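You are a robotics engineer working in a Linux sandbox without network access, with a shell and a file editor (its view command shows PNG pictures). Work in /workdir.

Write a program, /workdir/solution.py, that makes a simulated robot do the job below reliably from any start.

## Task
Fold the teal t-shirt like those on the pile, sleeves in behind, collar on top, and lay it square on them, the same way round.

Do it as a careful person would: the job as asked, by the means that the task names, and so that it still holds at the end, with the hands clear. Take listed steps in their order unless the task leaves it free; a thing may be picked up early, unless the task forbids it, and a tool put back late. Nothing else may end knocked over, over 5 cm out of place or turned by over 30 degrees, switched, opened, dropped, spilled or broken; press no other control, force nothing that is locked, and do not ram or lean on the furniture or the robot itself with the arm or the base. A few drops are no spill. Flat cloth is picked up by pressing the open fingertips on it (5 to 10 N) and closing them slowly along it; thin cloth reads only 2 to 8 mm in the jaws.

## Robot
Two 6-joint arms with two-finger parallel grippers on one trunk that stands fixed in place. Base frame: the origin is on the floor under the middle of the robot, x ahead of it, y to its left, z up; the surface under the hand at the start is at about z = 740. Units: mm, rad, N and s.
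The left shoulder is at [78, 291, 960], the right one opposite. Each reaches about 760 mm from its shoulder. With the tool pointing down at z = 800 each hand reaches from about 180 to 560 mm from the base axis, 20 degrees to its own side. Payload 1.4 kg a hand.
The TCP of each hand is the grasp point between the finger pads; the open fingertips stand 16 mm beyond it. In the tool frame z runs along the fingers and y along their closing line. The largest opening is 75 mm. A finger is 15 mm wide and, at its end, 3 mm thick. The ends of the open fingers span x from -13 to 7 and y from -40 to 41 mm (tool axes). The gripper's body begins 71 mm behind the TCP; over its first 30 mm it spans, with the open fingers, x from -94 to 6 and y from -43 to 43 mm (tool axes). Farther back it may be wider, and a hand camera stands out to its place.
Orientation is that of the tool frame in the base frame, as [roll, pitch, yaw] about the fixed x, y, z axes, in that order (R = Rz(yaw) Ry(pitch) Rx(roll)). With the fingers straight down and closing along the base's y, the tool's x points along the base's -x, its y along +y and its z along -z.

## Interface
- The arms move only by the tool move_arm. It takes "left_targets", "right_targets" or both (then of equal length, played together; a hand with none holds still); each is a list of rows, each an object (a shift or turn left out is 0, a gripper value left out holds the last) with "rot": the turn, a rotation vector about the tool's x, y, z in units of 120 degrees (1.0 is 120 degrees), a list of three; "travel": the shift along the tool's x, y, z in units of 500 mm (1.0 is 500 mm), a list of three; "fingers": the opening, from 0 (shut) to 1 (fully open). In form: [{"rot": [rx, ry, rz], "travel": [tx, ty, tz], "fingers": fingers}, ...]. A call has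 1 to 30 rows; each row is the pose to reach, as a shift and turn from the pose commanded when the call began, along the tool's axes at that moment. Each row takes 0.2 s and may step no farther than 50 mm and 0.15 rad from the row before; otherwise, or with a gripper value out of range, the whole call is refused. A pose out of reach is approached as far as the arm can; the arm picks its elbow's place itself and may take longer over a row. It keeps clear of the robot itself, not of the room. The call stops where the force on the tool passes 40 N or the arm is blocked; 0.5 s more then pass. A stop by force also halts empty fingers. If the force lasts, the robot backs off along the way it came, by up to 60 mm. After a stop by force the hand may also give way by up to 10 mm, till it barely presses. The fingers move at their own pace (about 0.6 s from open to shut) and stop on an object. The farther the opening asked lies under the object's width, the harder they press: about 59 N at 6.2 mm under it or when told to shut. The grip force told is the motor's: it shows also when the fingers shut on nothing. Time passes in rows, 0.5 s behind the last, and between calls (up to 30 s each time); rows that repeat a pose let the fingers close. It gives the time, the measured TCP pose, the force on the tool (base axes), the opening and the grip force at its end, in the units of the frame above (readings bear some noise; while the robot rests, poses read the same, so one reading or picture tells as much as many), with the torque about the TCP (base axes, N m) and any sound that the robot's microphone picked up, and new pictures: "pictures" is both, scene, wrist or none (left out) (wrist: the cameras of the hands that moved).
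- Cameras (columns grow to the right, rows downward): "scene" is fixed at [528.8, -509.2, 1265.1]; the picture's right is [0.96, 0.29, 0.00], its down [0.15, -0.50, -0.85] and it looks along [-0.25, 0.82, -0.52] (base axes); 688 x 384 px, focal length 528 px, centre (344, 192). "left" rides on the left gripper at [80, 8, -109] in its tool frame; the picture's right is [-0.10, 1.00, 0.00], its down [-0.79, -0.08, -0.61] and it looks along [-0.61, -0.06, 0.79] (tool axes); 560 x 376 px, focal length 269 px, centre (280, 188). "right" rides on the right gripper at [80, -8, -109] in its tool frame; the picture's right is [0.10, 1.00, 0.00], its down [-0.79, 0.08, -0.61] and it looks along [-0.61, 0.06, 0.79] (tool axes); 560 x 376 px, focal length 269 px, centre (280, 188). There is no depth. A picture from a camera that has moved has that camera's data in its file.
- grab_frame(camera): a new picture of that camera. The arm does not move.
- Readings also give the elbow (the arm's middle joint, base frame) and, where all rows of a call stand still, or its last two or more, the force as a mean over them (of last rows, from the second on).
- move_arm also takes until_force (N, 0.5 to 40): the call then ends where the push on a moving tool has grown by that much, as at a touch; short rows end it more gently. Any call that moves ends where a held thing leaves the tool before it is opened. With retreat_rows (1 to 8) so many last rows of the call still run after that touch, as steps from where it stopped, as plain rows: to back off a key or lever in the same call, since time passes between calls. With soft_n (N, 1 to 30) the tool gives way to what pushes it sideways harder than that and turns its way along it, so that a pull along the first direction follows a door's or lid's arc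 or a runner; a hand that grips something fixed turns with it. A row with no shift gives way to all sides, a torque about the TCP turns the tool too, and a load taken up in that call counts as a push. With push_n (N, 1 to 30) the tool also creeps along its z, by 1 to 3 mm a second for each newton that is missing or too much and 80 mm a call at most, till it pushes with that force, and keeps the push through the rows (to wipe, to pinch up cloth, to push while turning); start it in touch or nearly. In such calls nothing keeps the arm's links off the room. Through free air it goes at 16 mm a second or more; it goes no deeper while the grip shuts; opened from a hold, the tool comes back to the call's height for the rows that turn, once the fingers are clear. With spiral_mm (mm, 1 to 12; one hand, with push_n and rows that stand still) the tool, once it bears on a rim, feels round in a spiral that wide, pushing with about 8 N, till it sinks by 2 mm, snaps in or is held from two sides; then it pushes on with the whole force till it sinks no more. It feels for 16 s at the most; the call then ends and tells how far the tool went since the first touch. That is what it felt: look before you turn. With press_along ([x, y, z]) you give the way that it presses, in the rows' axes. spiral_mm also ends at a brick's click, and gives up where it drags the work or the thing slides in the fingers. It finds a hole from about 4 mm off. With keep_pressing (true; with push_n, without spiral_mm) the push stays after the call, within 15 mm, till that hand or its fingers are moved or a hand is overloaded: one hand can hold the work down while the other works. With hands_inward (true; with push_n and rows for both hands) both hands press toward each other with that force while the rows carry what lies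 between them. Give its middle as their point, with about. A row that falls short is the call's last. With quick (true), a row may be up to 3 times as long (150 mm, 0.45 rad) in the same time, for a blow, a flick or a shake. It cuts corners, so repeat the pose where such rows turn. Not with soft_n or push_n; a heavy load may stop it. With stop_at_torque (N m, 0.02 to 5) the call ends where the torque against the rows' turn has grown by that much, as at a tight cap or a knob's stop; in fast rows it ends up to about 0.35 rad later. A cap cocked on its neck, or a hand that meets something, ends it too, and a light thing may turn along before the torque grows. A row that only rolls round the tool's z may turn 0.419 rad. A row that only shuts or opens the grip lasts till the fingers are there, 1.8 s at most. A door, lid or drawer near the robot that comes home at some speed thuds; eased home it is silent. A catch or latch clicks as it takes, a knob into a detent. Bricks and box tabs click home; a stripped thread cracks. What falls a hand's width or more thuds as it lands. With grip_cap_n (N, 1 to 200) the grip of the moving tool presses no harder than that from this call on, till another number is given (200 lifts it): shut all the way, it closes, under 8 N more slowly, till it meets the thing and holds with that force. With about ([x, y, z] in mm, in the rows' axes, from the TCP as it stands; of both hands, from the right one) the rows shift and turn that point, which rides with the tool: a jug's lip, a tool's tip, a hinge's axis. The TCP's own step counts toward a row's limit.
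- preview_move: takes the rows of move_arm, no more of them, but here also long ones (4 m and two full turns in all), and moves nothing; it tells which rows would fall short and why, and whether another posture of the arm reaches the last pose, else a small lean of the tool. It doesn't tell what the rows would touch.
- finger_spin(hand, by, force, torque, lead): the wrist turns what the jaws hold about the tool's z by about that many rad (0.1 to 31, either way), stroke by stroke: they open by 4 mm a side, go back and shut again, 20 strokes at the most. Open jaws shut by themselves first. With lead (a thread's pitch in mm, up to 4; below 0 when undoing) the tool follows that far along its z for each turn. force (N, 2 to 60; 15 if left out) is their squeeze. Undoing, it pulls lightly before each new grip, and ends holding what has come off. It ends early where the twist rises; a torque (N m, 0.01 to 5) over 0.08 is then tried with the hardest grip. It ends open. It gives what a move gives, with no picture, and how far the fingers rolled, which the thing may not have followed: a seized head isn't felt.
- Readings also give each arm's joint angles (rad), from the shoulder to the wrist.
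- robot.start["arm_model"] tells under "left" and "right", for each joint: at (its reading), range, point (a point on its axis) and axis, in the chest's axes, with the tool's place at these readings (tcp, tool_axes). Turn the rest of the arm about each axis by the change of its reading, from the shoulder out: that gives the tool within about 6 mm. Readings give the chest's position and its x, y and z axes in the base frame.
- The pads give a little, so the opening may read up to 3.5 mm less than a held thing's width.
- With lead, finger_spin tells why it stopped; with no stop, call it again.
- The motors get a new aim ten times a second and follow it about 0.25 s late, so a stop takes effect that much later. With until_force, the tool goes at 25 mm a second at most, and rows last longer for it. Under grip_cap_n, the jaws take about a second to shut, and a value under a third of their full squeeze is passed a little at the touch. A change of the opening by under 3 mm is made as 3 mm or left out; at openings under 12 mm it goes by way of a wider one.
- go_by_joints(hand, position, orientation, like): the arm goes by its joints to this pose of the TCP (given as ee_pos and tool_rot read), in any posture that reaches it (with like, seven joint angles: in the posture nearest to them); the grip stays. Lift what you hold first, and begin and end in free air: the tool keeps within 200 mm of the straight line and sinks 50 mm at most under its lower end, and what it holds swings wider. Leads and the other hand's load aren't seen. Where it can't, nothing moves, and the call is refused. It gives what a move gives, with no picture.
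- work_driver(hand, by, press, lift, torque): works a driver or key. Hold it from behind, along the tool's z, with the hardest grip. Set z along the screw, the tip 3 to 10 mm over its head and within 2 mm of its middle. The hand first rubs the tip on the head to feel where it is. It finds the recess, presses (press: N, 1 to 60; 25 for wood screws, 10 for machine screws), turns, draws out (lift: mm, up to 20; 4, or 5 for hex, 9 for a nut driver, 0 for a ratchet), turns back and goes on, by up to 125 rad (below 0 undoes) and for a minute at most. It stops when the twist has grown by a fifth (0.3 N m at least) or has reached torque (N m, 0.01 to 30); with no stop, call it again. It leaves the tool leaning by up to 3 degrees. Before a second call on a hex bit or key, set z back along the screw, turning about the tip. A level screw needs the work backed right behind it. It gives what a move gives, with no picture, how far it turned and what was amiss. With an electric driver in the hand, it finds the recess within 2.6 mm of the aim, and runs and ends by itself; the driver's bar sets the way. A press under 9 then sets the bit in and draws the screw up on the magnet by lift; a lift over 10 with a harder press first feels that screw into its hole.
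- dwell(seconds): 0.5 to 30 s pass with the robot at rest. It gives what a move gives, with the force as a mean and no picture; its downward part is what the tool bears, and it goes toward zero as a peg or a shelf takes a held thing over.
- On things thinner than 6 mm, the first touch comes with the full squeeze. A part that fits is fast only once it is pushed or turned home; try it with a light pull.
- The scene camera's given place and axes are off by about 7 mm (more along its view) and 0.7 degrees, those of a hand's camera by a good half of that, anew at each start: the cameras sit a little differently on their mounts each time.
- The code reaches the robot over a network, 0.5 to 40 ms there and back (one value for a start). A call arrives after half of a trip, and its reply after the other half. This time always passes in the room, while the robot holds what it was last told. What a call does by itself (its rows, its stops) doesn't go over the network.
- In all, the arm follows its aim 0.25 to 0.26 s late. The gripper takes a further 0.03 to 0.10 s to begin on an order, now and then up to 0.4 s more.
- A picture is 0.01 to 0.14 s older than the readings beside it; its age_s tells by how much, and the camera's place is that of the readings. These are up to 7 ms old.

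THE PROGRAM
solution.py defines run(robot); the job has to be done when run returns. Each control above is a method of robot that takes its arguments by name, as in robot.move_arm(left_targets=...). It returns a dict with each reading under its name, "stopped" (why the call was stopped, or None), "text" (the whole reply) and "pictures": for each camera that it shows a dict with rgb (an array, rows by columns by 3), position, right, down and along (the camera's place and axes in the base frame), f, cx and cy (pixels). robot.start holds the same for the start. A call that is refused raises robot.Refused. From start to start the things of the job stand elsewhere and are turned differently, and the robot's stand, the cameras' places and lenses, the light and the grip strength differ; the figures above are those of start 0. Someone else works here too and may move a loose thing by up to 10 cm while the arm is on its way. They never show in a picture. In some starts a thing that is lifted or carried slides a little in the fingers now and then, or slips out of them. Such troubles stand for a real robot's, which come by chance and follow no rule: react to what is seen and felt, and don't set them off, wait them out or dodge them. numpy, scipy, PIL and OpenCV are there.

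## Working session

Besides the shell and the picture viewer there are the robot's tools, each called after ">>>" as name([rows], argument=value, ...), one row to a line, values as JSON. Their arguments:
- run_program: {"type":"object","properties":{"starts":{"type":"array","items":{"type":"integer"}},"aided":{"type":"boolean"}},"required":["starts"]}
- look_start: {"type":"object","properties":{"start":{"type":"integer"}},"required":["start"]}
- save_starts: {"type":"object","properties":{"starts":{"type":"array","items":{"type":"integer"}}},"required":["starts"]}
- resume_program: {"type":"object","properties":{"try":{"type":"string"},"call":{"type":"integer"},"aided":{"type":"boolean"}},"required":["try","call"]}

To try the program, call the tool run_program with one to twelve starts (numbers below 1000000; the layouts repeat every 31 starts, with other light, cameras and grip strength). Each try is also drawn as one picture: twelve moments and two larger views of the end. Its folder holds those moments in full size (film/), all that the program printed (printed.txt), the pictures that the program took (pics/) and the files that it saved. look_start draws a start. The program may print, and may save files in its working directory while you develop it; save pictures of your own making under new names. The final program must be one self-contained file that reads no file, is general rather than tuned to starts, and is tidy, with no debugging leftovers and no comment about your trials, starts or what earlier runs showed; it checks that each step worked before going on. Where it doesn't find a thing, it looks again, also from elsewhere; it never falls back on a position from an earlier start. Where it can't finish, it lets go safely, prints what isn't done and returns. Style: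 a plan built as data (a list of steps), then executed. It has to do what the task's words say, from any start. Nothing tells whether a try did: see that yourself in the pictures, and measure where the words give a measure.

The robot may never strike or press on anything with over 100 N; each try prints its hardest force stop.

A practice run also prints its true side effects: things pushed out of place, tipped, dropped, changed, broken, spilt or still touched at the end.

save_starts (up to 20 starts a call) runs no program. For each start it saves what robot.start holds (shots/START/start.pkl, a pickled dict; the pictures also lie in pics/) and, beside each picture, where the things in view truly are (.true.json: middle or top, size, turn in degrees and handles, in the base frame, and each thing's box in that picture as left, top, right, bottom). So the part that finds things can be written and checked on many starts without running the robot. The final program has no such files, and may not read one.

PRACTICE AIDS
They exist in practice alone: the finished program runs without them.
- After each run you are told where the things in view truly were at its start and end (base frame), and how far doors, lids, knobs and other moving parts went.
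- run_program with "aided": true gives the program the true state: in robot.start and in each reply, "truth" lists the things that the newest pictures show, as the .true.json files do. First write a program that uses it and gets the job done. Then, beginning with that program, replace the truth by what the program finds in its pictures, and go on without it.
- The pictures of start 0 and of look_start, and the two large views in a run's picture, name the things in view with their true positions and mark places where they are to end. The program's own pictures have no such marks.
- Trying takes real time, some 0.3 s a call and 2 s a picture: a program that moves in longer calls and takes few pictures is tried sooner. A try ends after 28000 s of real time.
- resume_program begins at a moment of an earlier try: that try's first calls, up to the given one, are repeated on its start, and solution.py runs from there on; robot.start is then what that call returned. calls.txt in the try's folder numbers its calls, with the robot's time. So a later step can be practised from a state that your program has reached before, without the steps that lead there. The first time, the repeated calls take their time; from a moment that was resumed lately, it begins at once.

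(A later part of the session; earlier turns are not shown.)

```bash
cd /workdir; cat > lib0.py <<'E'
import time, pickle
import numpy as np
import cv2
from scipy.spatial.transform import Rotation as Rot
HANDS=('left','right')
def ori(yaw,tilt=0,roll=0):
    return (Rot.from_euler('z',yaw,degrees=True)*Rot.from_euler('y',-tilt,degrees=True)*Rot.from_euler('x',roll,degrees=True)).as_matrix()@np.diag([-1.,1,-1])
class Bot:
    def __init__(s,robot):
        s.r=robot;s.last=robot.start;s.cmd={h:s.pose(h) for h in HANDS};s.n=0
    def pose(s,h):
        return np.array(s.last[h+'_ee_pos'],float),Rot.from_euler('xyz',s.last[h+'_tool_rot']).as_matrix()
    def show(s,tag):
        l=s.last
        print(tag,'t=%.1f'%l['clock'],l['stopped'])
        for h in HANDS:
            print('   ',h,l[h+'_ee_pos'],'cmd',s.cmd[h][0].round(1),'rot err',np.degrees(Rot.from_matrix(s.pose(h)[1]@s.cmd[h][1].T).as_rotvec()).round(1),'F',l[h+'_wrist_force'],'gap',l[h+'_finger_gap'],l[h+'_grip_force'])
    def rows(s,h,poses,fing=None):
        p0,R0=s.cmd[h];out=[]
        for i,(p,R) in enumerate(poses):
            row={'travel':(R0.T@(p-p0)/500).tolist(),'rot':(Rot.from_matrix(R0.T@R).as_rotvec()/np.radians(120)).tolist()}
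            if fing is not None: row['fingers']=float(fing[i] if np.ndim(fing) else fing)
            out.append(row)
        return out
    def go(s,tg,step=40,fing=None,hold=0,**kw):
        n=1;dl={}
        for h,(p,R) in tg.items():
            p0,R0=s.cmd[h];R=R0 if R is None else R
            dl[h]=(np.array(p,float)-p0,Rot.from_matrix(R0.T@R).as_rotvec())
            n=max(n,int(np.ceil(np.linalg.norm(dl[h][0])/step)),int(np.ceil(np.linalg.norm(dl[h][1])/.14)))
        path={h:[(s.cmd[h][0]+d*i/n,s.cmd[h][1]@Rot.from_rotvec(w*i/n).as_matrix()) for i in list(range(1,n+1))+[n]*hold] for h,(d,w) in dl.items()}
        return s.play(path,fing,**kw)
    def play(s,path,fing=None,**kw):
        n=len(next(iter(path.values())))
        for a in range(0,n,30):
            k=dict(kw)
            if a+30<n: k.pop('pictures',None)
            f=fing if fing is None or not np.ndim(fing) else fing[a:a+30]
            t=time.time()
            s.last=s.r.move_arm(**{h+'_targets':s.rows(h,p[a:a+30],f) for h,p in path.items()},**k)
            for h,p in path.items(): s.cmd[h]=p[a:a+30][-1]
        return s.last
E
cat lib0.py > solution.py; cat >> solution.py <<'E'
def run(robot):
    b=Bot(robot)
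    print([k for k in robot.start], [k for k in dir(robot) if not k.startswith('_')])
    print(robot.start.get('truth'))
    t=time.time()
    b.go({'left':([290,110,800],ori(0)),'right':([320,-120,800],ori(0))},hold=2,pictures='both');b.show('above')
    print(b.last['text']);print(time.time()-t)
    print(robot.preview_move(left_targets=[{'travel':[0,0,.01]}]))
    b.go({'left':([290,110,765],ori(0)),'right':([320,-120,765],ori(0))},hold=2);b.show('near')
    b.go({h:b.cmd[h] for h in HANDS},hold=9,push_n=7,pictures='both');b.show('press');print(b.last['text'])
    b.play({h:[b.cmd[h]]*10 for h in HANDS},fing=np.linspace(.9,0,10),push_n=7,pictures='both');b.show('pinch');print(b.last['text']);print(time.time()-t)
    b.go({'left':([290,110,820],ori(0)),'right':([320,-120,820],ori(0))},step=20,hold=2,pictures='both');b.show('lift')
    print(b.last.get('truth'))
    b.go({'left':([320,110,1000],ori(0)),'right':([350,-120,1000],ori(0))},step=20,hold=2,pictures='both');b.show('lift')
    print(b.last.get('truth'))
    print(time.time()-t)
E
```

```text
(no output)
```

>>> run_program(starts=[0], aided=true)

```text
start 0: the program ran to its end; ended at 19 s after 7 calls; force stops 0; side effects: kid tee is still touched; picture: runs/004_start0/film.png
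truly, at the start (base frame, mm): teal t-shirt middle [488.0, 23.0, 742.0], its own corners (two of the hem, then the upper outer ends) [[236.0, 156.0, 742.0], [282.0, -174.0, 742.0], [637.0, -211.0, 743.0], [567.0, 289.0, 743.0]], the middle of its top edge [689.0, 51.0, 742.0], 100% lying open; folded teal t-shirt middle [380.0, -452.0, 771.0], turned -90.0 degrees; folded teal t-shirt middle [390.0, -449.0, 750.0], turned -92.0 degrees
truly, at the end (base frame, mm): teal t-shirt middle [415.0, -1.0, 832.0], its own corners (two of the hem, then the upper outer ends) [[271.0, 104.0, 956.0], [315.0, -133.0, 965.0], [502.0, -232.0, 741.0], [421.0, 249.0, 741.0]], the middle of its top edge [560.0, 24.0, 742.0], 63% lying open; folded teal t-shirt middle [380.0, -452.0, 771.0], turned -90.0 degrees; folded teal t-shirt middle [390.0, -449.0, 750.0], turned -92.0 degrees
1
clock: 14.3
left_ee_pos: [292.9, 99.8, 759.5]
left_tool_rot: [-3.094, 0.002, -3.133]
left_wrist_force: [1.5, -1.0, 0.0]
left_mean force: [-0.82, 1.04, 9.57]
left_moment: [0.02, 0.08, -0.02]
left_finger_gap: 7.2
left_grip_force: 2.1
left_joint angles: [0.607, 0.565, 0.0, 2.059, 0.489, 1.534, 0.616]
left_elbow: [193.0, 208.1, 1182.9]
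right_ee_pos: [322.6, -99.8, 760.1]
right_tool_rot: [3.063, 0.0, -3.14]
right_wrist_force: [2.4, 0.7, 0.4]
right_mean force: [-1.44, -0.46, 9.62]
right_moment: [0.04, 0.04, -0.01]
right_finger_gap: 8.1
right_grip_force: 1.1
right_joint angles: [0.548, 0.623, 0.0, 1.953, 0.525, 1.503, 0.548]
right_elbow: [209.0, -209.1, 1174.1]
left joints allow a turn about the tool's z of: [2.793, -1.396]
right joints allow a turn about the tool's z of: [1.396, -2.793]
chest position: [-0.1, 0.0, 960.0]
chest axes: [[1.0, 0.0, 0.0], [0.0, 1.0, 0.0], [0.0, 0.0, 1.0]]
stopped in row 9 (left hand): the held thing left the tool; the commanded pose is now the measured one
60.75057578086853
lift t=15.9 None
    left [292.6, 100.8, 807.7] cmd [290. 110. 820.] rot err [-2.9 -0.4  0.6] F [0.3, -0.5, -2.0] gap 7.2 2.4
    right [320.2, -104.2, 807.5] cmd [ 320. -120.  820.] rot err [ 4.4  0.1 -0.1] F [-0.2, 1.9, -2.7] gap 7.2 1.8
[{'name': 'teal t-shirt', 'centre': [477.0, 17.0, 753.0], 'corners': [[242.0, 112.0, 772.0], [614.0, -222.0, 743.0], [699.0, -4.0, 744.0], [535.0, 287.0, 743.0]], 'top_z': 811.0, 'own_corners': [[242.0, 112.0, 772.0], [286.0, -127.0, 777.0], [623.0, -214.0, 743.0], [546.0, 281.0, 743.0]], 'lies_open': 0.95, 'neck': [675.0, 47.0, 742.0]}]
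lift t=18.8 None
    left [323.2, 102.1, 992.4] cmd [ 320.  110. 1000.] rot err [-3.7 -1.5  0.7] F [-2.8, -1.0, -1.4] gap 7.2 1.8
    right [350.6, -112.2, 992.4] cmd [ 350. -120. 1000.] rot err [ 4.9 -0.9 -0.1] F [-4.3, 0.7, -1.2] gap 7.2 1.4
[{'name': 'teal t-shirt', 'centre': [415.0, -1.0, 832.0], 'corners': [[271.0, 104.0, 956.0], [491.0, -239.0, 742.0], [586.0, -26.0, 744.0], [409.0, 252.0, 742.0]], 'top_z': 998.0, 'own_corners': [[271.0, 104.0, 956.0], [315.0, -133.0, 965.0], [502.0, -232.0, 741.0], [421.0, 249.0, 741.0]], 'lies_open': 0.63, 'neck': [560.0, 24.0, 742.0]}, {'name': 'folded teal t-shirt', 'centre': [380.0, -452.0, 771.0], 'size': [189.0, 229.0, 21.0], 'yaw': -90.0, 'tilt': 0, 'foot_top_z': [761.0, 782.0]}, {'name': 'folded teal t-shirt', 'centre': [390.0, -449.0, 750.0], 'size': [189.0, 229.0, 21.0], 'yaw': -92.0, 'tilt': 0, 'foot_top_z': [738.0, 762.0]}]
82.0628387928009
```

```bash
cd /workdir; cat runs/004_start0/printed.txt | cut -c1-400 | head -90; ls -R runs/004_start0; cat runs/004_start0/calls.txt | cut -c1-300
```

```text
['stopped', 'text', 'clock', 'left_ee_pos', 'left_tool_rot', 'left_wrist_force', 'left_moment', 'left_finger_gap', 'left_grip_force', 'left_joint angles', 'left_elbow', 'right_ee_pos', 'right_tool_rot', 'right_wrist_force', 'right_moment', 'right_finger_gap', 'right_grip_force', 'right_joint angles', 'right_elbow', 'chest position', 'chest axes', 'truth', 'pictures', 'arm_model'] ['Refused', 'star
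[{'name': 'teal t-shirt', 'centre': [488.0, 23.0, 742.0], 'corners': [[236.0, 156.0, 742.0], [282.0, -174.0, 742.0], [637.0, -211.0, 743.0], [567.0, 289.0, 743.0]], 'top_z': 749.0, 'own_corners': [[236.0, 156.0, 742.0], [282.0, -174.0, 742.0], [637.0, -211.0, 743.0], [567.0, 289.0, 743.0]], 'lies_open': 1.0, 'neck': [689.0, 51.0, 742.0]}, {'name': 'folded teal t-shirt', 'centre': [380.0, -452.0, 7
above t=2.0 None
    left [291.7, 109.1, 806.5] cmd [290. 110. 800.] rot err [-0.4 -0.5  0.1] F [0.1, 0.3, 1.0] gap 75.0 0.0
    right [319.9, -115.6, 802.9] cmd [ 320. -120.  800.] rot err [ 0.6 -0.4 -0.1] F [-0.2, 1.1, 1.2] gap 75.0 0.1
clock: 2.0
left_ee_pos: [291.7, 109.1, 806.5]
left_tool_rot: [-3.135, 0.009, -3.14]
left_wrist_force: [0.1, 0.3, 1.0]
left_mean force: [0.3, 0.48, 1.62]
left_moment: [-0.01, 0.03, -0.01]
left_finger_gap: 75.0
left_grip_force: 0.0
left_joint angles: [0.606, 0.435, 0.0, 2.023, 0.67, 1.569, 0.606]
left_elbow: [168.1, 224.9, 1199.0]
right_ee_pos: [319.9, -115.6, 802.9]
right_tool_rot: [3.131, 0.007, 3.139]
right_wrist_force: [-0.2, 1.1, 1.2]
right_mean force: [-0.36, 0.52, 1.62]
right_moment: [0.0, 0.02, -0.04]
right_finger_gap: 75.0
right_grip_force: 0.1
right_joint angles: [0.543, 0.506, 0.0, 1.929, 0.695, 1.566, 0.545]
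right_elbow: [187.0, -224.0, 1190.9]
left joints allow a turn about the tool's z of: [2.793, -1.396]
right joints allow a turn about the tool's z of: [1.571, -2.793]
chest position: [-0.1, 0.0, 960.0]
chest axes: [[1.0, 0.0, 0.0], [0.0, 1.0, 0.0], [0.0, 0.0, 1.0]]
2.6915085315704346
{'stopped': None, 'text': 'every row is in reach', 'every row is in reach': '', 'truth': [{'name': 'teal t-shirt', 'centre': [488.0, 23.0, 742.0], 'corners': [[236.0, 156.0, 742.0], [282.0, -174.0, 742.0], [637.0, -211.0, 743.0], [567.0, 289.0, 743.0]], 'top_z': 749.0, 'own_corners': [[236.0, 156.0, 742.0], [282.0, -174.0, 742.0], [637.0, -211.0, 743.0], [567.0, 289.0, 743.0]], 'lies_open': 1.0, '
near t=3.1 None
    left [290.5, 108.9, 769.4] cmd [290. 110. 765.] rot err [-0.3 -0.4  0.1] F [1.1, -0.5, 0.8] gap 75.0 0.0
    right [320.4, -115.7, 768.6] cmd [ 320. -120.  765.] rot err [ 0.5 -0.3 -0.1] F [0.0, -0.7, 1.5] gap 75.0 0.1
press t=5.6 None
    left [290.9, 108.2, 758.3] cmd [290. 110. 765.] rot err [-0.3 -0.4  0.1] F [-1.4, 0.9, 7.5] gap 75.0 0.1
    right [321.5, -114.9, 757.5] cmd [ 320. -120.  765.] rot err [ 1.  -0.4  0. ] F [-1.3, 0.0, 6.7] gap 75.0 0.0
clock: 5.6
left_ee_pos: [290.9, 108.2, 758.3]
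left_tool_rot: [-3.136, 0.007, -3.14]
left_wrist_force: [-1.4, 0.9, 7.5]
left_mean force: [-0.34, 1.03, 6.14]
left_moment: [0.26, -0.03, -0.03]
left_finger_gap: 75.0
left_grip_force: 0.1
left_joint angles: [0.609, 0.562, 0.0, 2.07, 0.499, 1.571, 0.611]
left_elbow: [192.0, 208.1, 1183.0]
right_ee_pos: [321.5, -114.9, 757.5]
right_tool_rot: [3.124, 0.007, -3.141]
right_wrist_force: [-1.3, 0.0, 6.7]
right_mean force: [-0.94, -0.45, 5.56]
right_moment: [0.14, -0.01, -0.07]
right_finger_gap: 75.0
right_grip_force: 0.0
right_joint angles: [0.539, 0.621, 0.0, 1.965, 0.541, 1.56, 0.539]
right_elbow: [208.9, -210.7, 1174.9]
left joints allow a turn about the tool's z of: [2.793, -1.396]
right joints allow a turn about the tool's z of: [1.571, -2.793]
chest position: [-0.2, 0.0, 960.0]
chest axes: [[1.0, 0.0, 0.0001], [0.0, 1.0, 0.0], [-0.0001, 0.0, 1.0]]
pinch t=14.3 stopped in row 9 (left hand): the held thing left the tool; the commanded pose is now the measured one
    left [292.9, 99.8, 759.5] cmd [290. 110. 765.] rot err [-2.7 -0.1  0.5] F [1.5, -1.0, 0.0] gap 7.2 2.1
    right [322.6, -99.8, 760.1] cmd [ 320. -120.  765.] rot err [4.5 0.  0.1] F [2.4, 0.7, 0.4] gap 8.1 1.1
clock: 14.3
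left_ee_pos: [292.9, 99.8, 759.5]
left_tool_rot: [-3.094, 0.002, -3.133]
left_wrist_force: [1.5, -1.0, 0.0]
left_mean force: [-0.82, 1.04, 9.57]
left_moment: [0.02, 0.08, -0.02]
left_finger_gap: 7.2
left_grip_force: 2.1
left_joint angles: [0.607, 0.565, 0.0, 2.059, 0.489, 1.534, 0.616]
left_elbow: [193.0, 208.1, 1182.9]
right_ee_pos: [322.6, -99.8, 760.1]
right_tool_rot: [3.063, 0.0, -3.14]
right_wrist_force: [2.4, 0.7, 0.4]
right_mean force: [-1.44, -0.46, 9.62]
right_moment: [0.04, 0.04, -0.01]
right_finger_gap: 8.1
right_grip_force: 1.1
right_joint angles: [0.548, 0.623, 0.0, 1.953, 0.525, 1.503, 0.548]
right_elbow: [209.0, -209.1, 1174.1]
left joints allow a turn about the tool's z of: [2.793, -1.396]
right joints allow a turn about the tool's z of: [1.396, -2.793]
chest position: [-0.1, 0.0, 960.0]
chest axes: [[1.0, 0.0, 0.0], [0.0, 1.0, 0.0], [0.0, 0.0, 1.0]]
stopped in row 9 (left hand): the held thing left the tool; the commanded pose is now the measured one
60.75057578086853
lift t=15.9 None
    left [292.6, 100.8, 807.7] cmd [290. 110. 820.] rot err [-2.9 -0.4  0.6] F [0.3, -0.5, -2.0] gap 7.2 2.4
    right [320.2, -104.2, 807.5] cmd [ 320. -120.  820.] rot err [ 4.4  0.1 -0.1] F [-0.2, 1.9, -2.7] gap 7.2 1.8
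runs/004_start0:
calls.txt
film
film.png
pics
printed.txt
solution.py

runs/004_start0/film:
00_0s.png
01_2s.png
02_2s.png
03_6s.png
04_6s.png
05_14s.png
06_14s.png
07_16s.png
08_16s.png
09_19s.png
10_19s.png
11_19s.png

runs/004_start0/pics:
000_left.json
000_left.png
000_right.json
000_right.png
000_scene.json
000_scene.png
001_left.json
001_left.png
001_right.json
001_right.png
001_scene.json
001_scene.png
004_left.json
004_left.png
004_right.json
004_right.png
004_scene.json
004_scene.png
005_left.json
005_left.png
005_right.json
005_right.png
005_scene.json
005_scene.png
006_left.json
006_left.png
006_right.json
006_right.png
006_scene.json
006_scene.png
007_left.json
007_left.png
007_right.json
007_right.png
007_scene.json
007_scene.png
1 2.0 s move_arm
2 2.0 s preview_move
3 3.1 s move_arm
4 5.6 s move_arm
5 14.3 s move_arm
6 15.9 s move_arm
7 18.8 s move_arm
```

View /workdir/runs/004_start0/film.png

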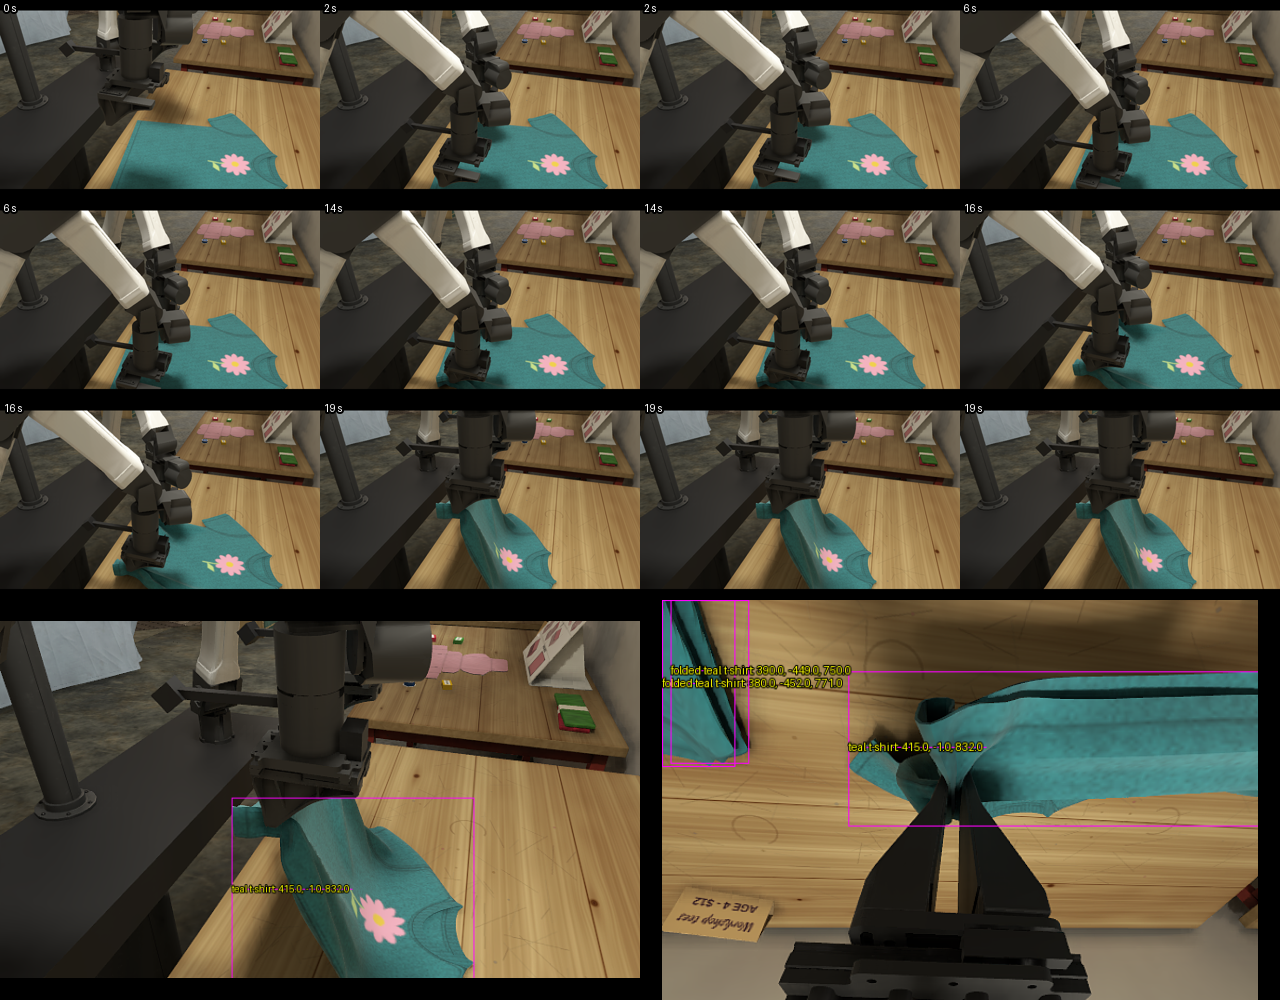

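```bash
cd /workdir; cat > mont.py <<'E'
import sys
from PIL import Image,ImageDraw
def mont(files,out,cols=3,w=460):
    ims=[]
    for f in files:
        i=Image.open(f).convert('RGB');h=int(w*376/560);i=i.resize((w,int(w*i.height/i.width)),Image.LANCZOS)
        c=Image.new('RGB',(w,max(h,i.height)));c.paste(i,(0,0));ImageDraw.Draw(c).text((3,3),f.split('/')[-1],fill=(255,255,0));ims.append(c)
    h=max(i.height for i in ims)
    o=Image.new('RGB',(w*cols,h*((len(ims)+cols-1)//cols)))
    for k,i in enumerate(ims): o.paste(i,(k%cols*w,k//cols*h))
    o.save(out)
if __name__=='__main__':
    mont(sys.argv[3:],'/workdir/pics/m.png',int(sys.argv[1]),int(sys.argv[2]))
E
python3 mont.py 2 560 runs/004_start0/pics/00[4567]_{left,right}.png
```

```text
(no output)
```

View /workdir/pics/m.png

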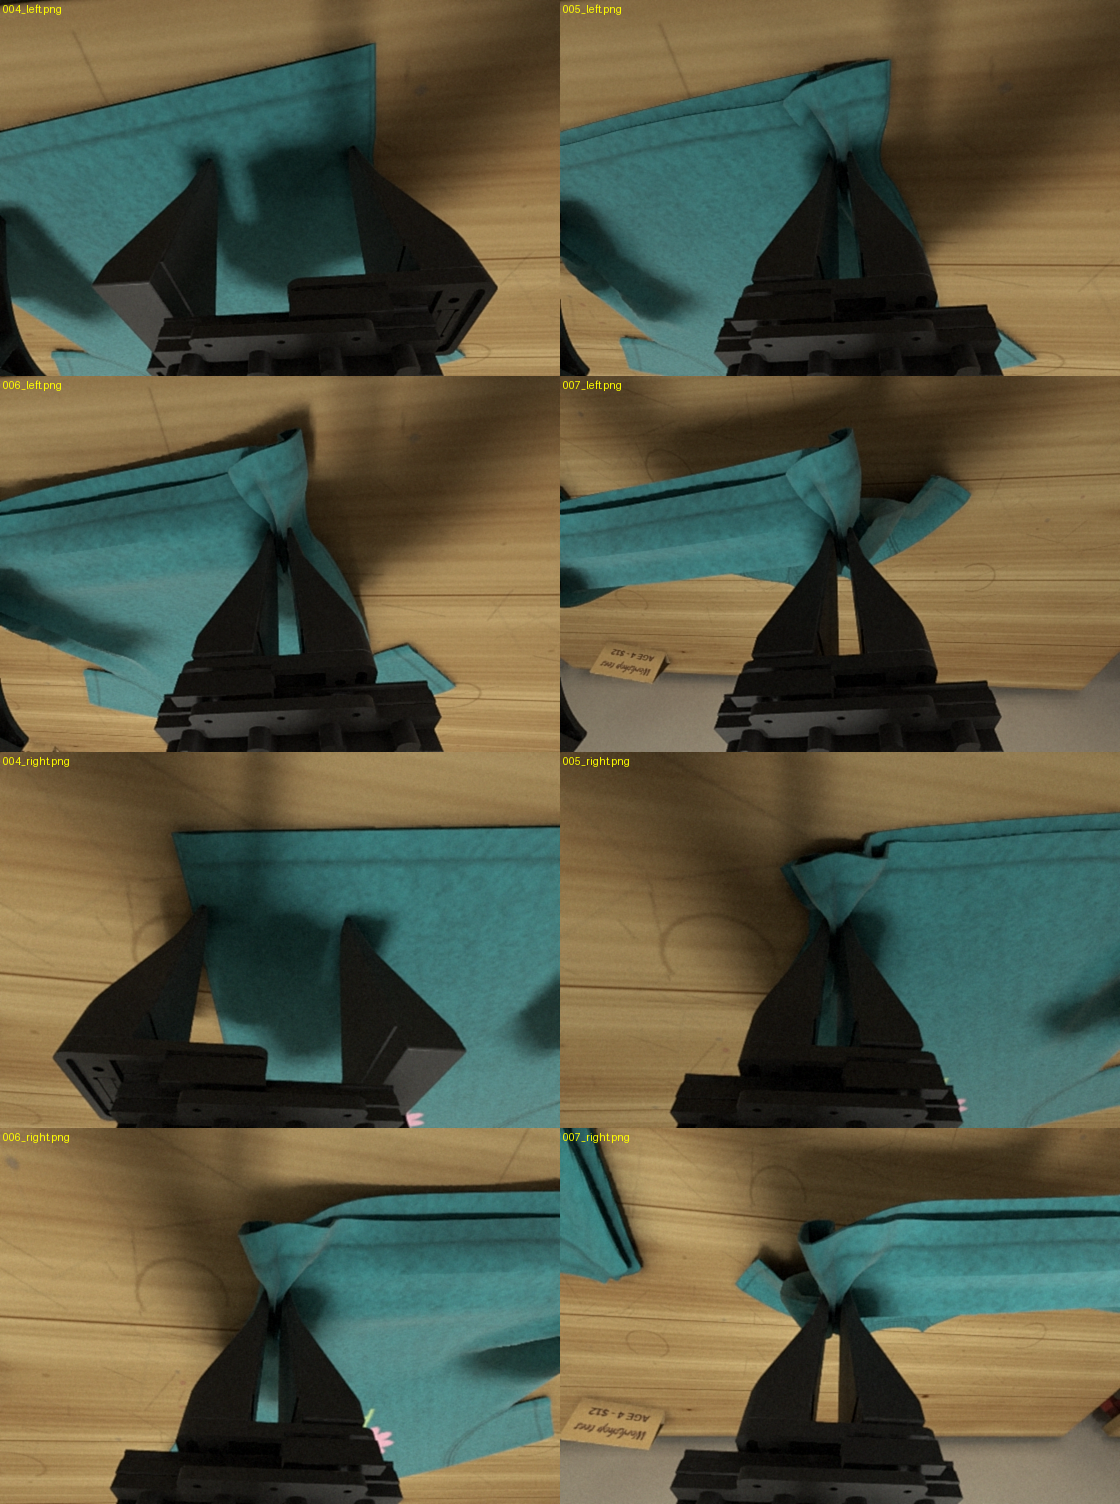

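```bash
cd /workdir; which gcc cc g++ clang; python3 -c "import numba" ; cat > rect.py <<'E'
import json,pickle,numpy as np,cv2,sys
from PIL import Image
def proj(c,P):
    d=np.asarray(P,float)-np.array(c['position']);z=d@np.array(c['along'])
    return np.stack([c['cx']+c['f']*(d@np.array(c['right']))/z,c['cy']+c['f']*(d@np.array(c['down']))/z],-1),z
def ortho(c,z=742,x=(50,950),y=(-800,600),s=2):
    X,Y=np.meshgrid(np.arange(x[1],x[0],-s),np.arange(y[1],y[0],-s),indexing='ij')
    uv,d=proj(c,np.stack([X,Y,0*X+z],-1));uv[d<0]=-1
    return cv2.remap(c['rgb'],uv[...,0].astype('f4')-.5,uv[...,1].astype('f4')-.5,cv2.INTER_LINEAR)
def load(f):
    c=json.load(open(f+'.json'));c['rgb']=np.array(Image.open(f+'.png').convert('RGB'));return c
if __name__=='__main__':
    rows=[]
    for s in (4,16,17,27):
        d=pickle.load(open(f'shots/{s}/start.pkl','rb'))['pictures']
        t=json.load(open(f'shots/{s}/pics/000_scene.true.json'))['things']
        r=[]
        for c in ('scene','left','right'):
            o=ortho(d[c],s=2.8)
            for p in t[0]['own_corners']+[t[0]['neck']]: cv2.circle(o,(int((600-p[1])/2.8),int((950-p[0])/2.8)),2,(255,0,0),-1)
            for p in ((60,300),(60,-300)): cv2.circle(o,(int((600-p[1])/2.8),int((950-p[0])/2.8)),int(530/2.8),(255,255,0),1)
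            r.append(o)
        rows.append(np.hstack(r))
    Image.fromarray(np.vstack(rows)).save('pics/m.png')
E
python3 rect.py
```

```text
which: no gcc in (/usr/local/sbin:/usr/local/bin:/usr/sbin:/usr/bin:/sbin:/bin)
which: no cc in (/usr/local/sbin:/usr/local/bin:/usr/sbin:/usr/bin:/sbin:/bin)
which: no g++ in (/usr/local/sbin:/usr/local/bin:/usr/sbin:/usr/bin:/sbin:/bin)
which: no clang in (/usr/local/sbin:/usr/local/bin:/usr/sbin:/usr/bin:/sbin:/bin)
Traceback (most recent call last):
  File "<string>", line 1, in <module>
    import numba
ModuleNotFoundError: No module named 'numba'
```

View /workdir/pics/m.png

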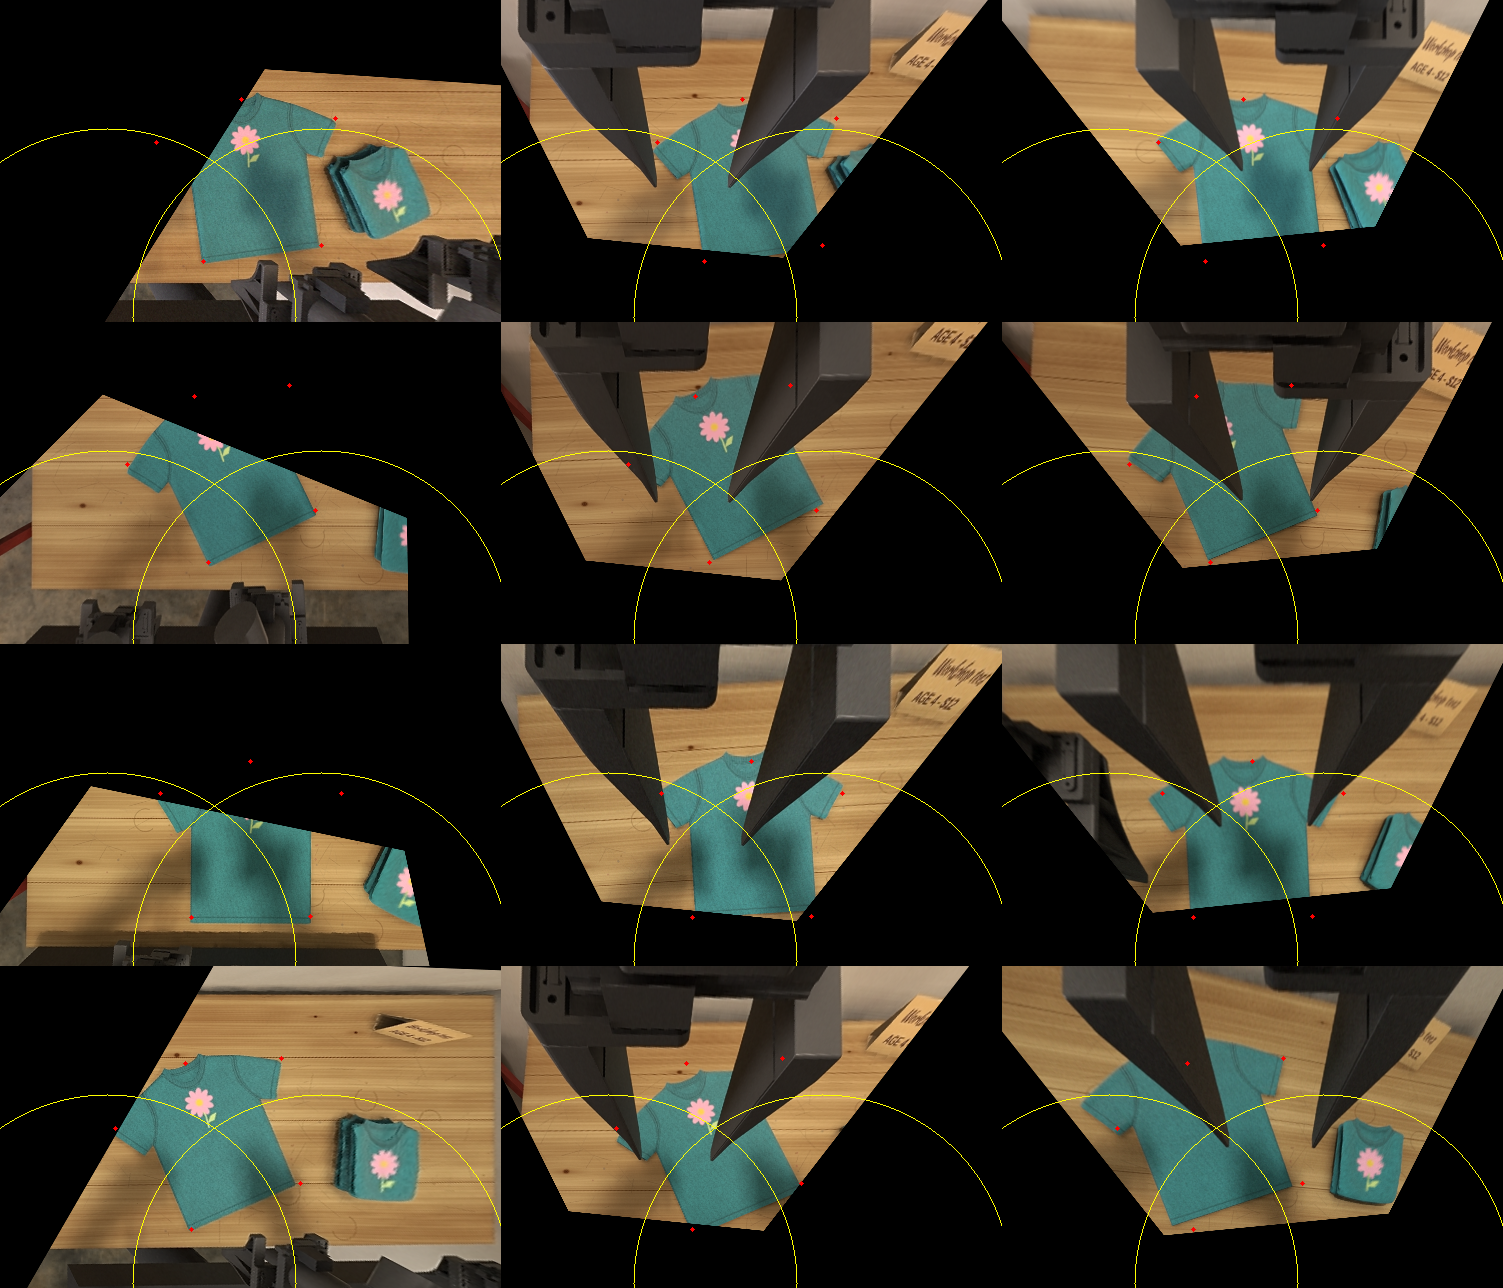

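```bash
cd /workdir
cat > lib0.py <<'E'
import time, pickle
import numpy as np
import cv2
from scipy.spatial.transform import Rotation as Rot
HANDS=('left','right')
BASE={'left':np.array([60.,300]),'right':np.array([60.,-300])}
def ori(yaw,tilt=0,roll=0):
    # yaw: heading; tilt: fingers lean toward heading; roll>0: fingers lean to the left of heading
    return (Rot.from_euler('z',yaw,degrees=True)*Rot.from_euler('x',roll,degrees=True)*Rot.from_euler('y',-tilt,degrees=True)).as_matrix()@np.diag([-1.,1,-1])
def joints(h,p,R):
    W=np.asarray(p)-44*R[:,0]-166.4*R[:,2];d=W[:2]-BASE[h];r=np.hypot(*d);e=np.r_[d/r,0];n=np.array([-e[1],e[0],0])
    z=R[:,2];pitch=np.arctan2(z@e,z[2])%(2*np.pi);side=np.arcsin(z@n)
    a=r-20-74*np.sin(pitch);b=W[2]-960-74*np.cos(pitch);L=np.hypot(a,b)
    c=np.clip((L*L-264**2-252.2**2)/(2*264*252.2),-1,1);el=np.arccos(c)
    q2=np.arctan2(a,b)-np.arctan2(252.2*np.sin(el),264+252.2*np.cos(el));q4=el+.24;q5=pitch-q2-q4
    x0=e*np.cos(pitch)-np.array([0,0,1])*np.sin(pitch);q7=np.arctan2(np.cross(x0,R[:,0])@z,x0@R[:,0])
    return L,q2,q4,q5,side,q7
def margin(h,p,R):
    L,q2,q4,q5,side,q7=joints(h,p,R)
    return min((516-L)/200,3.05-q4,1.536-abs(q5),1.53-abs(side),2.06-abs(q7),q2+1.5)
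def unit(a): return np.array([np.cos(np.radians(a)),np.sin(np.radians(a)),0])
def tip2tcp(tip,R): return np.asarray(tip,float)-16*R[:,2]+3*R[:,0]
class Bot:
    def __init__(s,robot):
        s.r=robot;s.last=robot.start;s.sync();s.t0=time.time()
    def sync(s,hands=HANDS):
        if not hasattr(s,'cmd'): s.cmd={}
        for h in hands: s.cmd[h]=s.pose(h)
    def pose(s,h):
        return np.array(s.last[h+'_ee_pos'],float),Rot.from_euler('xyz',s.last[h+'_tool_rot']).as_matrix()
    def tip(s,h):
        p,R=s.pose(h);return p+16*R[:,2]-3*R[:,0]
    def shirt(s):
        for t in s.last.get('truth',[]):
            if 'own_corners' in t: return t
    def show(s,tag):
        l=s.last
        print(tag,'t=%.1f real %.0f'%(l['clock'],time.time()-s.t0),l['stopped'] or '')
        for h in HANDS:
            print('   ',h[0],'tip',s.tip(h).round(0),'err',(s.pose(h)[0]-s.cmd[h][0]).round(0),np.degrees(Rot.from_matrix(s.pose(h)[1]@s.cmd[h][1].T).as_rotvec()).round(0),'F',np.round(l[h+'_wrist_force']),'gap',l[h+'_finger_gap'],l[h+'_grip_force'])
        t=s.shirt()
        if t and l.get('pictures'): print('    own',np.array(t['own_corners'],int).tolist(),'neck',t['neck'],'top',t['top_z'],t['lies_open'],{k:v for k,v in t.items() if k not in('name','centre','corners','own_corners','neck','top_z','lies_open')} or '')
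    def rows(s,h,poses,fing=None):
        p0,R0=s.cmd[h];out=[]
        for i,(p,R) in enumerate(poses):
            row={'travel':(R0.T@(p-p0)/500).tolist(),'rot':(Rot.from_matrix(R0.T@R).as_rotvec()/np.radians(120)).tolist()}
            if fing is not None: row['fingers']=float(fing[i] if np.ndim(fing) else fing)
            out.append(row)
        return out
    def path(s,keys,step=40,fing=None,hold=0,**kw):
        # keys: list of {hand:(tip,R)}
        hs=list(keys[0]);path={h:[] for h in hs};cur={h:s.cmd[h] for h in hs}
        for tg in keys:
            n=1;dl={}
            for h,(p,R) in tg.items():
                p0,R0=cur[h];R=R0 if R is None else R
                dl[h]=(tip2tcp(p,R)-p0,Rot.from_matrix(R0.T@R).as_rotvec())
                n=max(n,int(np.ceil(np.linalg.norm(dl[h][0])/step)),int(np.ceil(np.linalg.norm(dl[h][1])/.145)))
            for h,(d,w) in dl.items():
                path[h]+=[(cur[h][0]+d*i/n,cur[h][1]@Rot.from_rotvec(w*i/n).as_matrix()) for i in range(1,n+1)];cur[h]=path[h][-1]
        for h in hs:
            path[h]+=[path[h][-1]]*hold
            m=[margin(h,*x) for x in path[h]]
            if min(m)<0: print('UNREACHABLE',h,np.round(m,2))
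        return s.play(path,fing,**kw)
    def go(s,tg,**kw): return s.path([tg],**kw)
    def play(s,path,fing=None,**kw):
        n=len(next(iter(path.values())))
        for a in range(0,n,30):
            k=dict(kw)
            if a+30<n: k.pop('pictures',None)
            f=fing if fing is None or not np.ndim(fing) else fing[a:a+30]
            s.last=s.r.move_arm(**{h+'_targets':s.rows(h,p[a:a+30],f) for h,p in path.items()},**k)
            for h,p in path.items(): s.cmd[h]=p[a:a+30][-1]
            if s.last['stopped']: print('STOP',s.last['stopped']);s.sync(path);break
        return s.last
    def pinch(s,h,n=7,**kw):
        R=s.cmd[h][1]
        s.play({h:[s.cmd[h]]*6},fing=[s.last[h+'_finger_gap']/75]*4+[0,0],push_n=n,press_along=(R.T@[0,0,-1.]).tolist(),**kw)
        s.cmd[h]=(np.r_[s.cmd[h][0][:2],s.pose(h)[0][2]-5],R)
def frame(t):
    c=np.array(t['own_corners']);o=(c[0]+c[1])/2;d=np.array(t['neck'])-o;a=np.degrees(np.arctan2(d[1],d[0]));o[2]=740
    return o,a
E
cat > e2.py <<'E'
def run(robot):
    b=Bot(robot);o,a=frame(b.shirt());Z=np.array([0,0,1.])
    P=lambda u,v:o+u*unit(a)+v*unit(a+90)
    hem=P(25,92);sh=P(405,92)
    RL=ori(a,38);RR=ori(a,0)
    b.go({'left':([400,300,950],ori(a,20)),'right':([300,-100,950],RR)},step=48)
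    b.path([{'left':(sh+60*Z,RL),'right':(hem+60*Z,RR)},{'left':(sh+6*Z,RL),'right':(hem+6*Z,RR)}],fing=.6,step=48,hold=1,pictures='both');b.show('near')
    b.pinch('right');b.show('pr')
    b.pinch('left',pictures='both');b.show('pl')
    def line(c,ang,roll,L=380,tl=30):
        c=np.array(c,float)
        return {'left':(c+L/2*unit(ang),ori(ang,tl,roll)),'right':(c-L/2*unit(ang),ori(ang,0,roll))}
    c=(hem+sh)/2
    b.path([line(c+100*Z,a,0,tl=38),line([450,110,940],30,-20,tl=38)],step=30,hold=1,pictures='both');b.show('lift1')
    b.path([line([480,110,1100],60,-50),line([560,120,1100],90,-60,tl=15)],step=30,hold=3,pictures='both');b.show('lift2')
    b.path([line([560,120,1085],90,-60,tl=15),line([400,120,910],90,-45,tl=15)],step=25,hold=1,pictures='both');b.show('lay1')
    b.path([line([300,120,800],90,-40,tl=15),line([250,120,760],90,-30,tl=15)],step=20,hold=1,pictures='both');b.show('lay2')
    b.play({h:[b.cmd[h]] for h in HANDS},fing=.3)
    b.path([line([230,120,810],90,-30,tl=15),{'left':([300,300,1000],ori(-20,20)),'right':([300,-100,1000],ori(20,20))}],step=40,fing=.3,hold=1,pictures='both');b.show('done')
E
cat > dry.py <<'E'
import sys,pickle,json,numpy as np
exec(open('/workdir/solution.py').read())
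class Fake:
    def __init__(s,n):
        s.start=pickle.load(open(f'/workdir/shots/{n}/start.pkl','rb'));s.start['truth']=json.load(open(f'/workdir/shots/{n}/pics/000_scene.true.json'))['things'];s.c=dict(s.start)
    def move_arm(s,**k):
        s.c=dict(s.c);s.c['pictures']={}
        for h in HANDS:
            if h+'_targets' in k:
                r=k[h+'_targets'][-1];R=Rot.from_euler('xyz',s.c[h+'_tool_rot'])
                s.c[h+'_ee_pos']=s.c[h+'_ee_pos']+R.apply(np.array(r['travel'])*500);s.c[h+'_tool_rot']=(R*Rot.from_rotvec(np.array(r['rot'])*np.radians(120))).as_euler('xyz');n=len(k[h+'_targets'])
        s.c['clock']+=.2*n+.5
        return s.c
Bot.show=lambda s,t:print(t,round(s.last['clock'],1))
run(Fake(int(sys.argv[1])))
E
cat lib0.py e2.py > solution.py; python3 dry.py 0; python3 -c "
exec(open('lib0.py').read())
d=pickle.load(open('shots/3/start.pkl','rb'))
for h in HANDS: print(joints(h,d[h+'_ee_pos'],Rot.from_euler('xyz',d[h+'_tool_rot']).as_matrix()),d[h+'_joint angles'])"
```

```text
near 3.8
pr 5.5
pl 7.2
UNREACHABLE right [ 0.33  0.31  0.29  0.25  0.21  0.13  0.02 -0.08 -0.17 -0.17]
lift1 9.7
UNREACHABLE right [-0.26 -0.35 -0.44 -0.51 -0.51 -0.48 -0.34 -0.02  0.15  0.21  0.27  0.31
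  0.33  0.33  0.33  0.33]
lift2 13.4
lay1 16.3
UNREACHABLE left [ 0.36  0.29  0.23  0.17  0.1   0.04 -0.02 -0.08 -0.1  -0.12 -0.14 -0.16
 -0.16]
lay2 19.4
UNREACHABLE left [-0.11 -0.03  0.03  0.1   0.17  0.24  0.32  0.4   0.49  0.57  0.66  0.65
  0.58  0.51  0.44  0.36  0.36]
done 24.0
(np.float64(400.66453297799876), np.float64(0.19941552729925205), np.float64(1.6048458906064633), np.float64(1.3334209387762286), np.float64(0.004755706637532083), np.float64(-0.25959107730054787)) [0.26, 0.199, 0.0, 1.604, 1.333, 1.574, 0.26]
(np.float64(441.2354201556036), np.float64(0.38317479715974156), np.float64(1.331671537345647), np.float64(1.4258869876211107), np.float64(-0.006096606502112032), np.float64(0.8077157436638134)) [0.81, 0.382, 0.0, 1.335, 1.424, 1.578, 0.808]
```

```bash
cd /workdir; cat >> lib0.py <<'E'
def best(h,tip,yaw,t0=0,r0=0,wt=1,wr=1,m=.1):
    c=sorted(((wt*(t-t0)**2+wr*(r-r0)**2,t,r) for t in range(-50,76,5) for r in range(-75,76,5)))
    for _,t,r in c:
        R=ori(yaw,t,r)
        if margin(h,tip2tcp(tip,R),R)>m: return np.array(tip,float),R
    print('NO POSE',h,tip,yaw)
    return np.array(tip,float),ori(yaw,t0,r0)
E
cat > e2.py <<'E'
def run(robot):
    b=Bot(robot);o,a=frame(b.shirt());Z=np.array([0,0,1.])
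    P=lambda u,v:o+u*unit(a)+v*unit(a+90)
    hem=P(25,92);sh=P(405,92)
    RL=ori(a,38);RR=ori(a,0)
    b.path([{'left':(sh+80*Z,RL),'right':(hem+80*Z,RR)},{'left':(sh+6*Z,RL),'right':(hem+6*Z,RR)}],fing=.6,step=48,hold=1,pictures='both');b.show('near')
    b.pinch('right');b.show('pr')
    b.pinch('left',pictures='both');b.show('pl')
    def line(c,ang,roll,L=380,tl=30):
        c=np.array(c,float)
        return {'left':best('left',c+L/2*unit(ang),ang,tl,roll),'right':best('right',c-L/2*unit(ang),ang,0,roll)}
    c=(hem+sh)/2
    b.path([line(c+100*Z,a,0,tl=38),line([470,100,940],30,0,tl=38)],step=30,hold=1,pictures='both');b.show('lift1')
    b.path([line([520,100,1030],60,-30),line([560,80,1100],80,-55,tl=15)],step=30,hold=3,pictures='both');b.show('lift2')
    b.path([line([560,80,1085],80,-55,tl=15),line([410,80,910],80,-40,tl=15)],step=25,hold=1,pictures='both');b.show('lay1')
    b.path([line([310,80,800],80,-30,tl=15),line([260,80,755],80,-25,tl=15)],step=20,hold=1,pictures='both');b.show('lay2')
    b.play({h:[b.cmd[h]] for h in HANDS},fing=.3)
    b.path([line([240,80,810],80,-25,tl=15),{'left':([300,250,980],ori(0,20)),'right':([300,-100,980],ori(20,20))}],step=40,fing=1,hold=1,pictures='both');b.show('done')
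E
cat lib0.py e2.py > solution.py; python3 dry.py 0;python3 dry.py 10
```

```text
near 2.7
pr 4.4
pl 6.1
lift1 8.6
UNREACHABLE right [ 0.04 -0.   -0.01  0.01  0.08  0.17  0.18  0.2   0.23  0.26  0.29  0.29
  0.29  0.29]
lift2 11.9
lay1 14.8
lay2 17.9
done 21.7
near 2.5
pr 4.2
pl 5.9
lift1 8.8
UNREACHABLE right [ 0.04 -0.   -0.01  0.01  0.08  0.17  0.18  0.2   0.23  0.26  0.29  0.29
  0.29  0.29]
lift2 12.1
lay1 15.0
lay2 18.1
done 21.9
```

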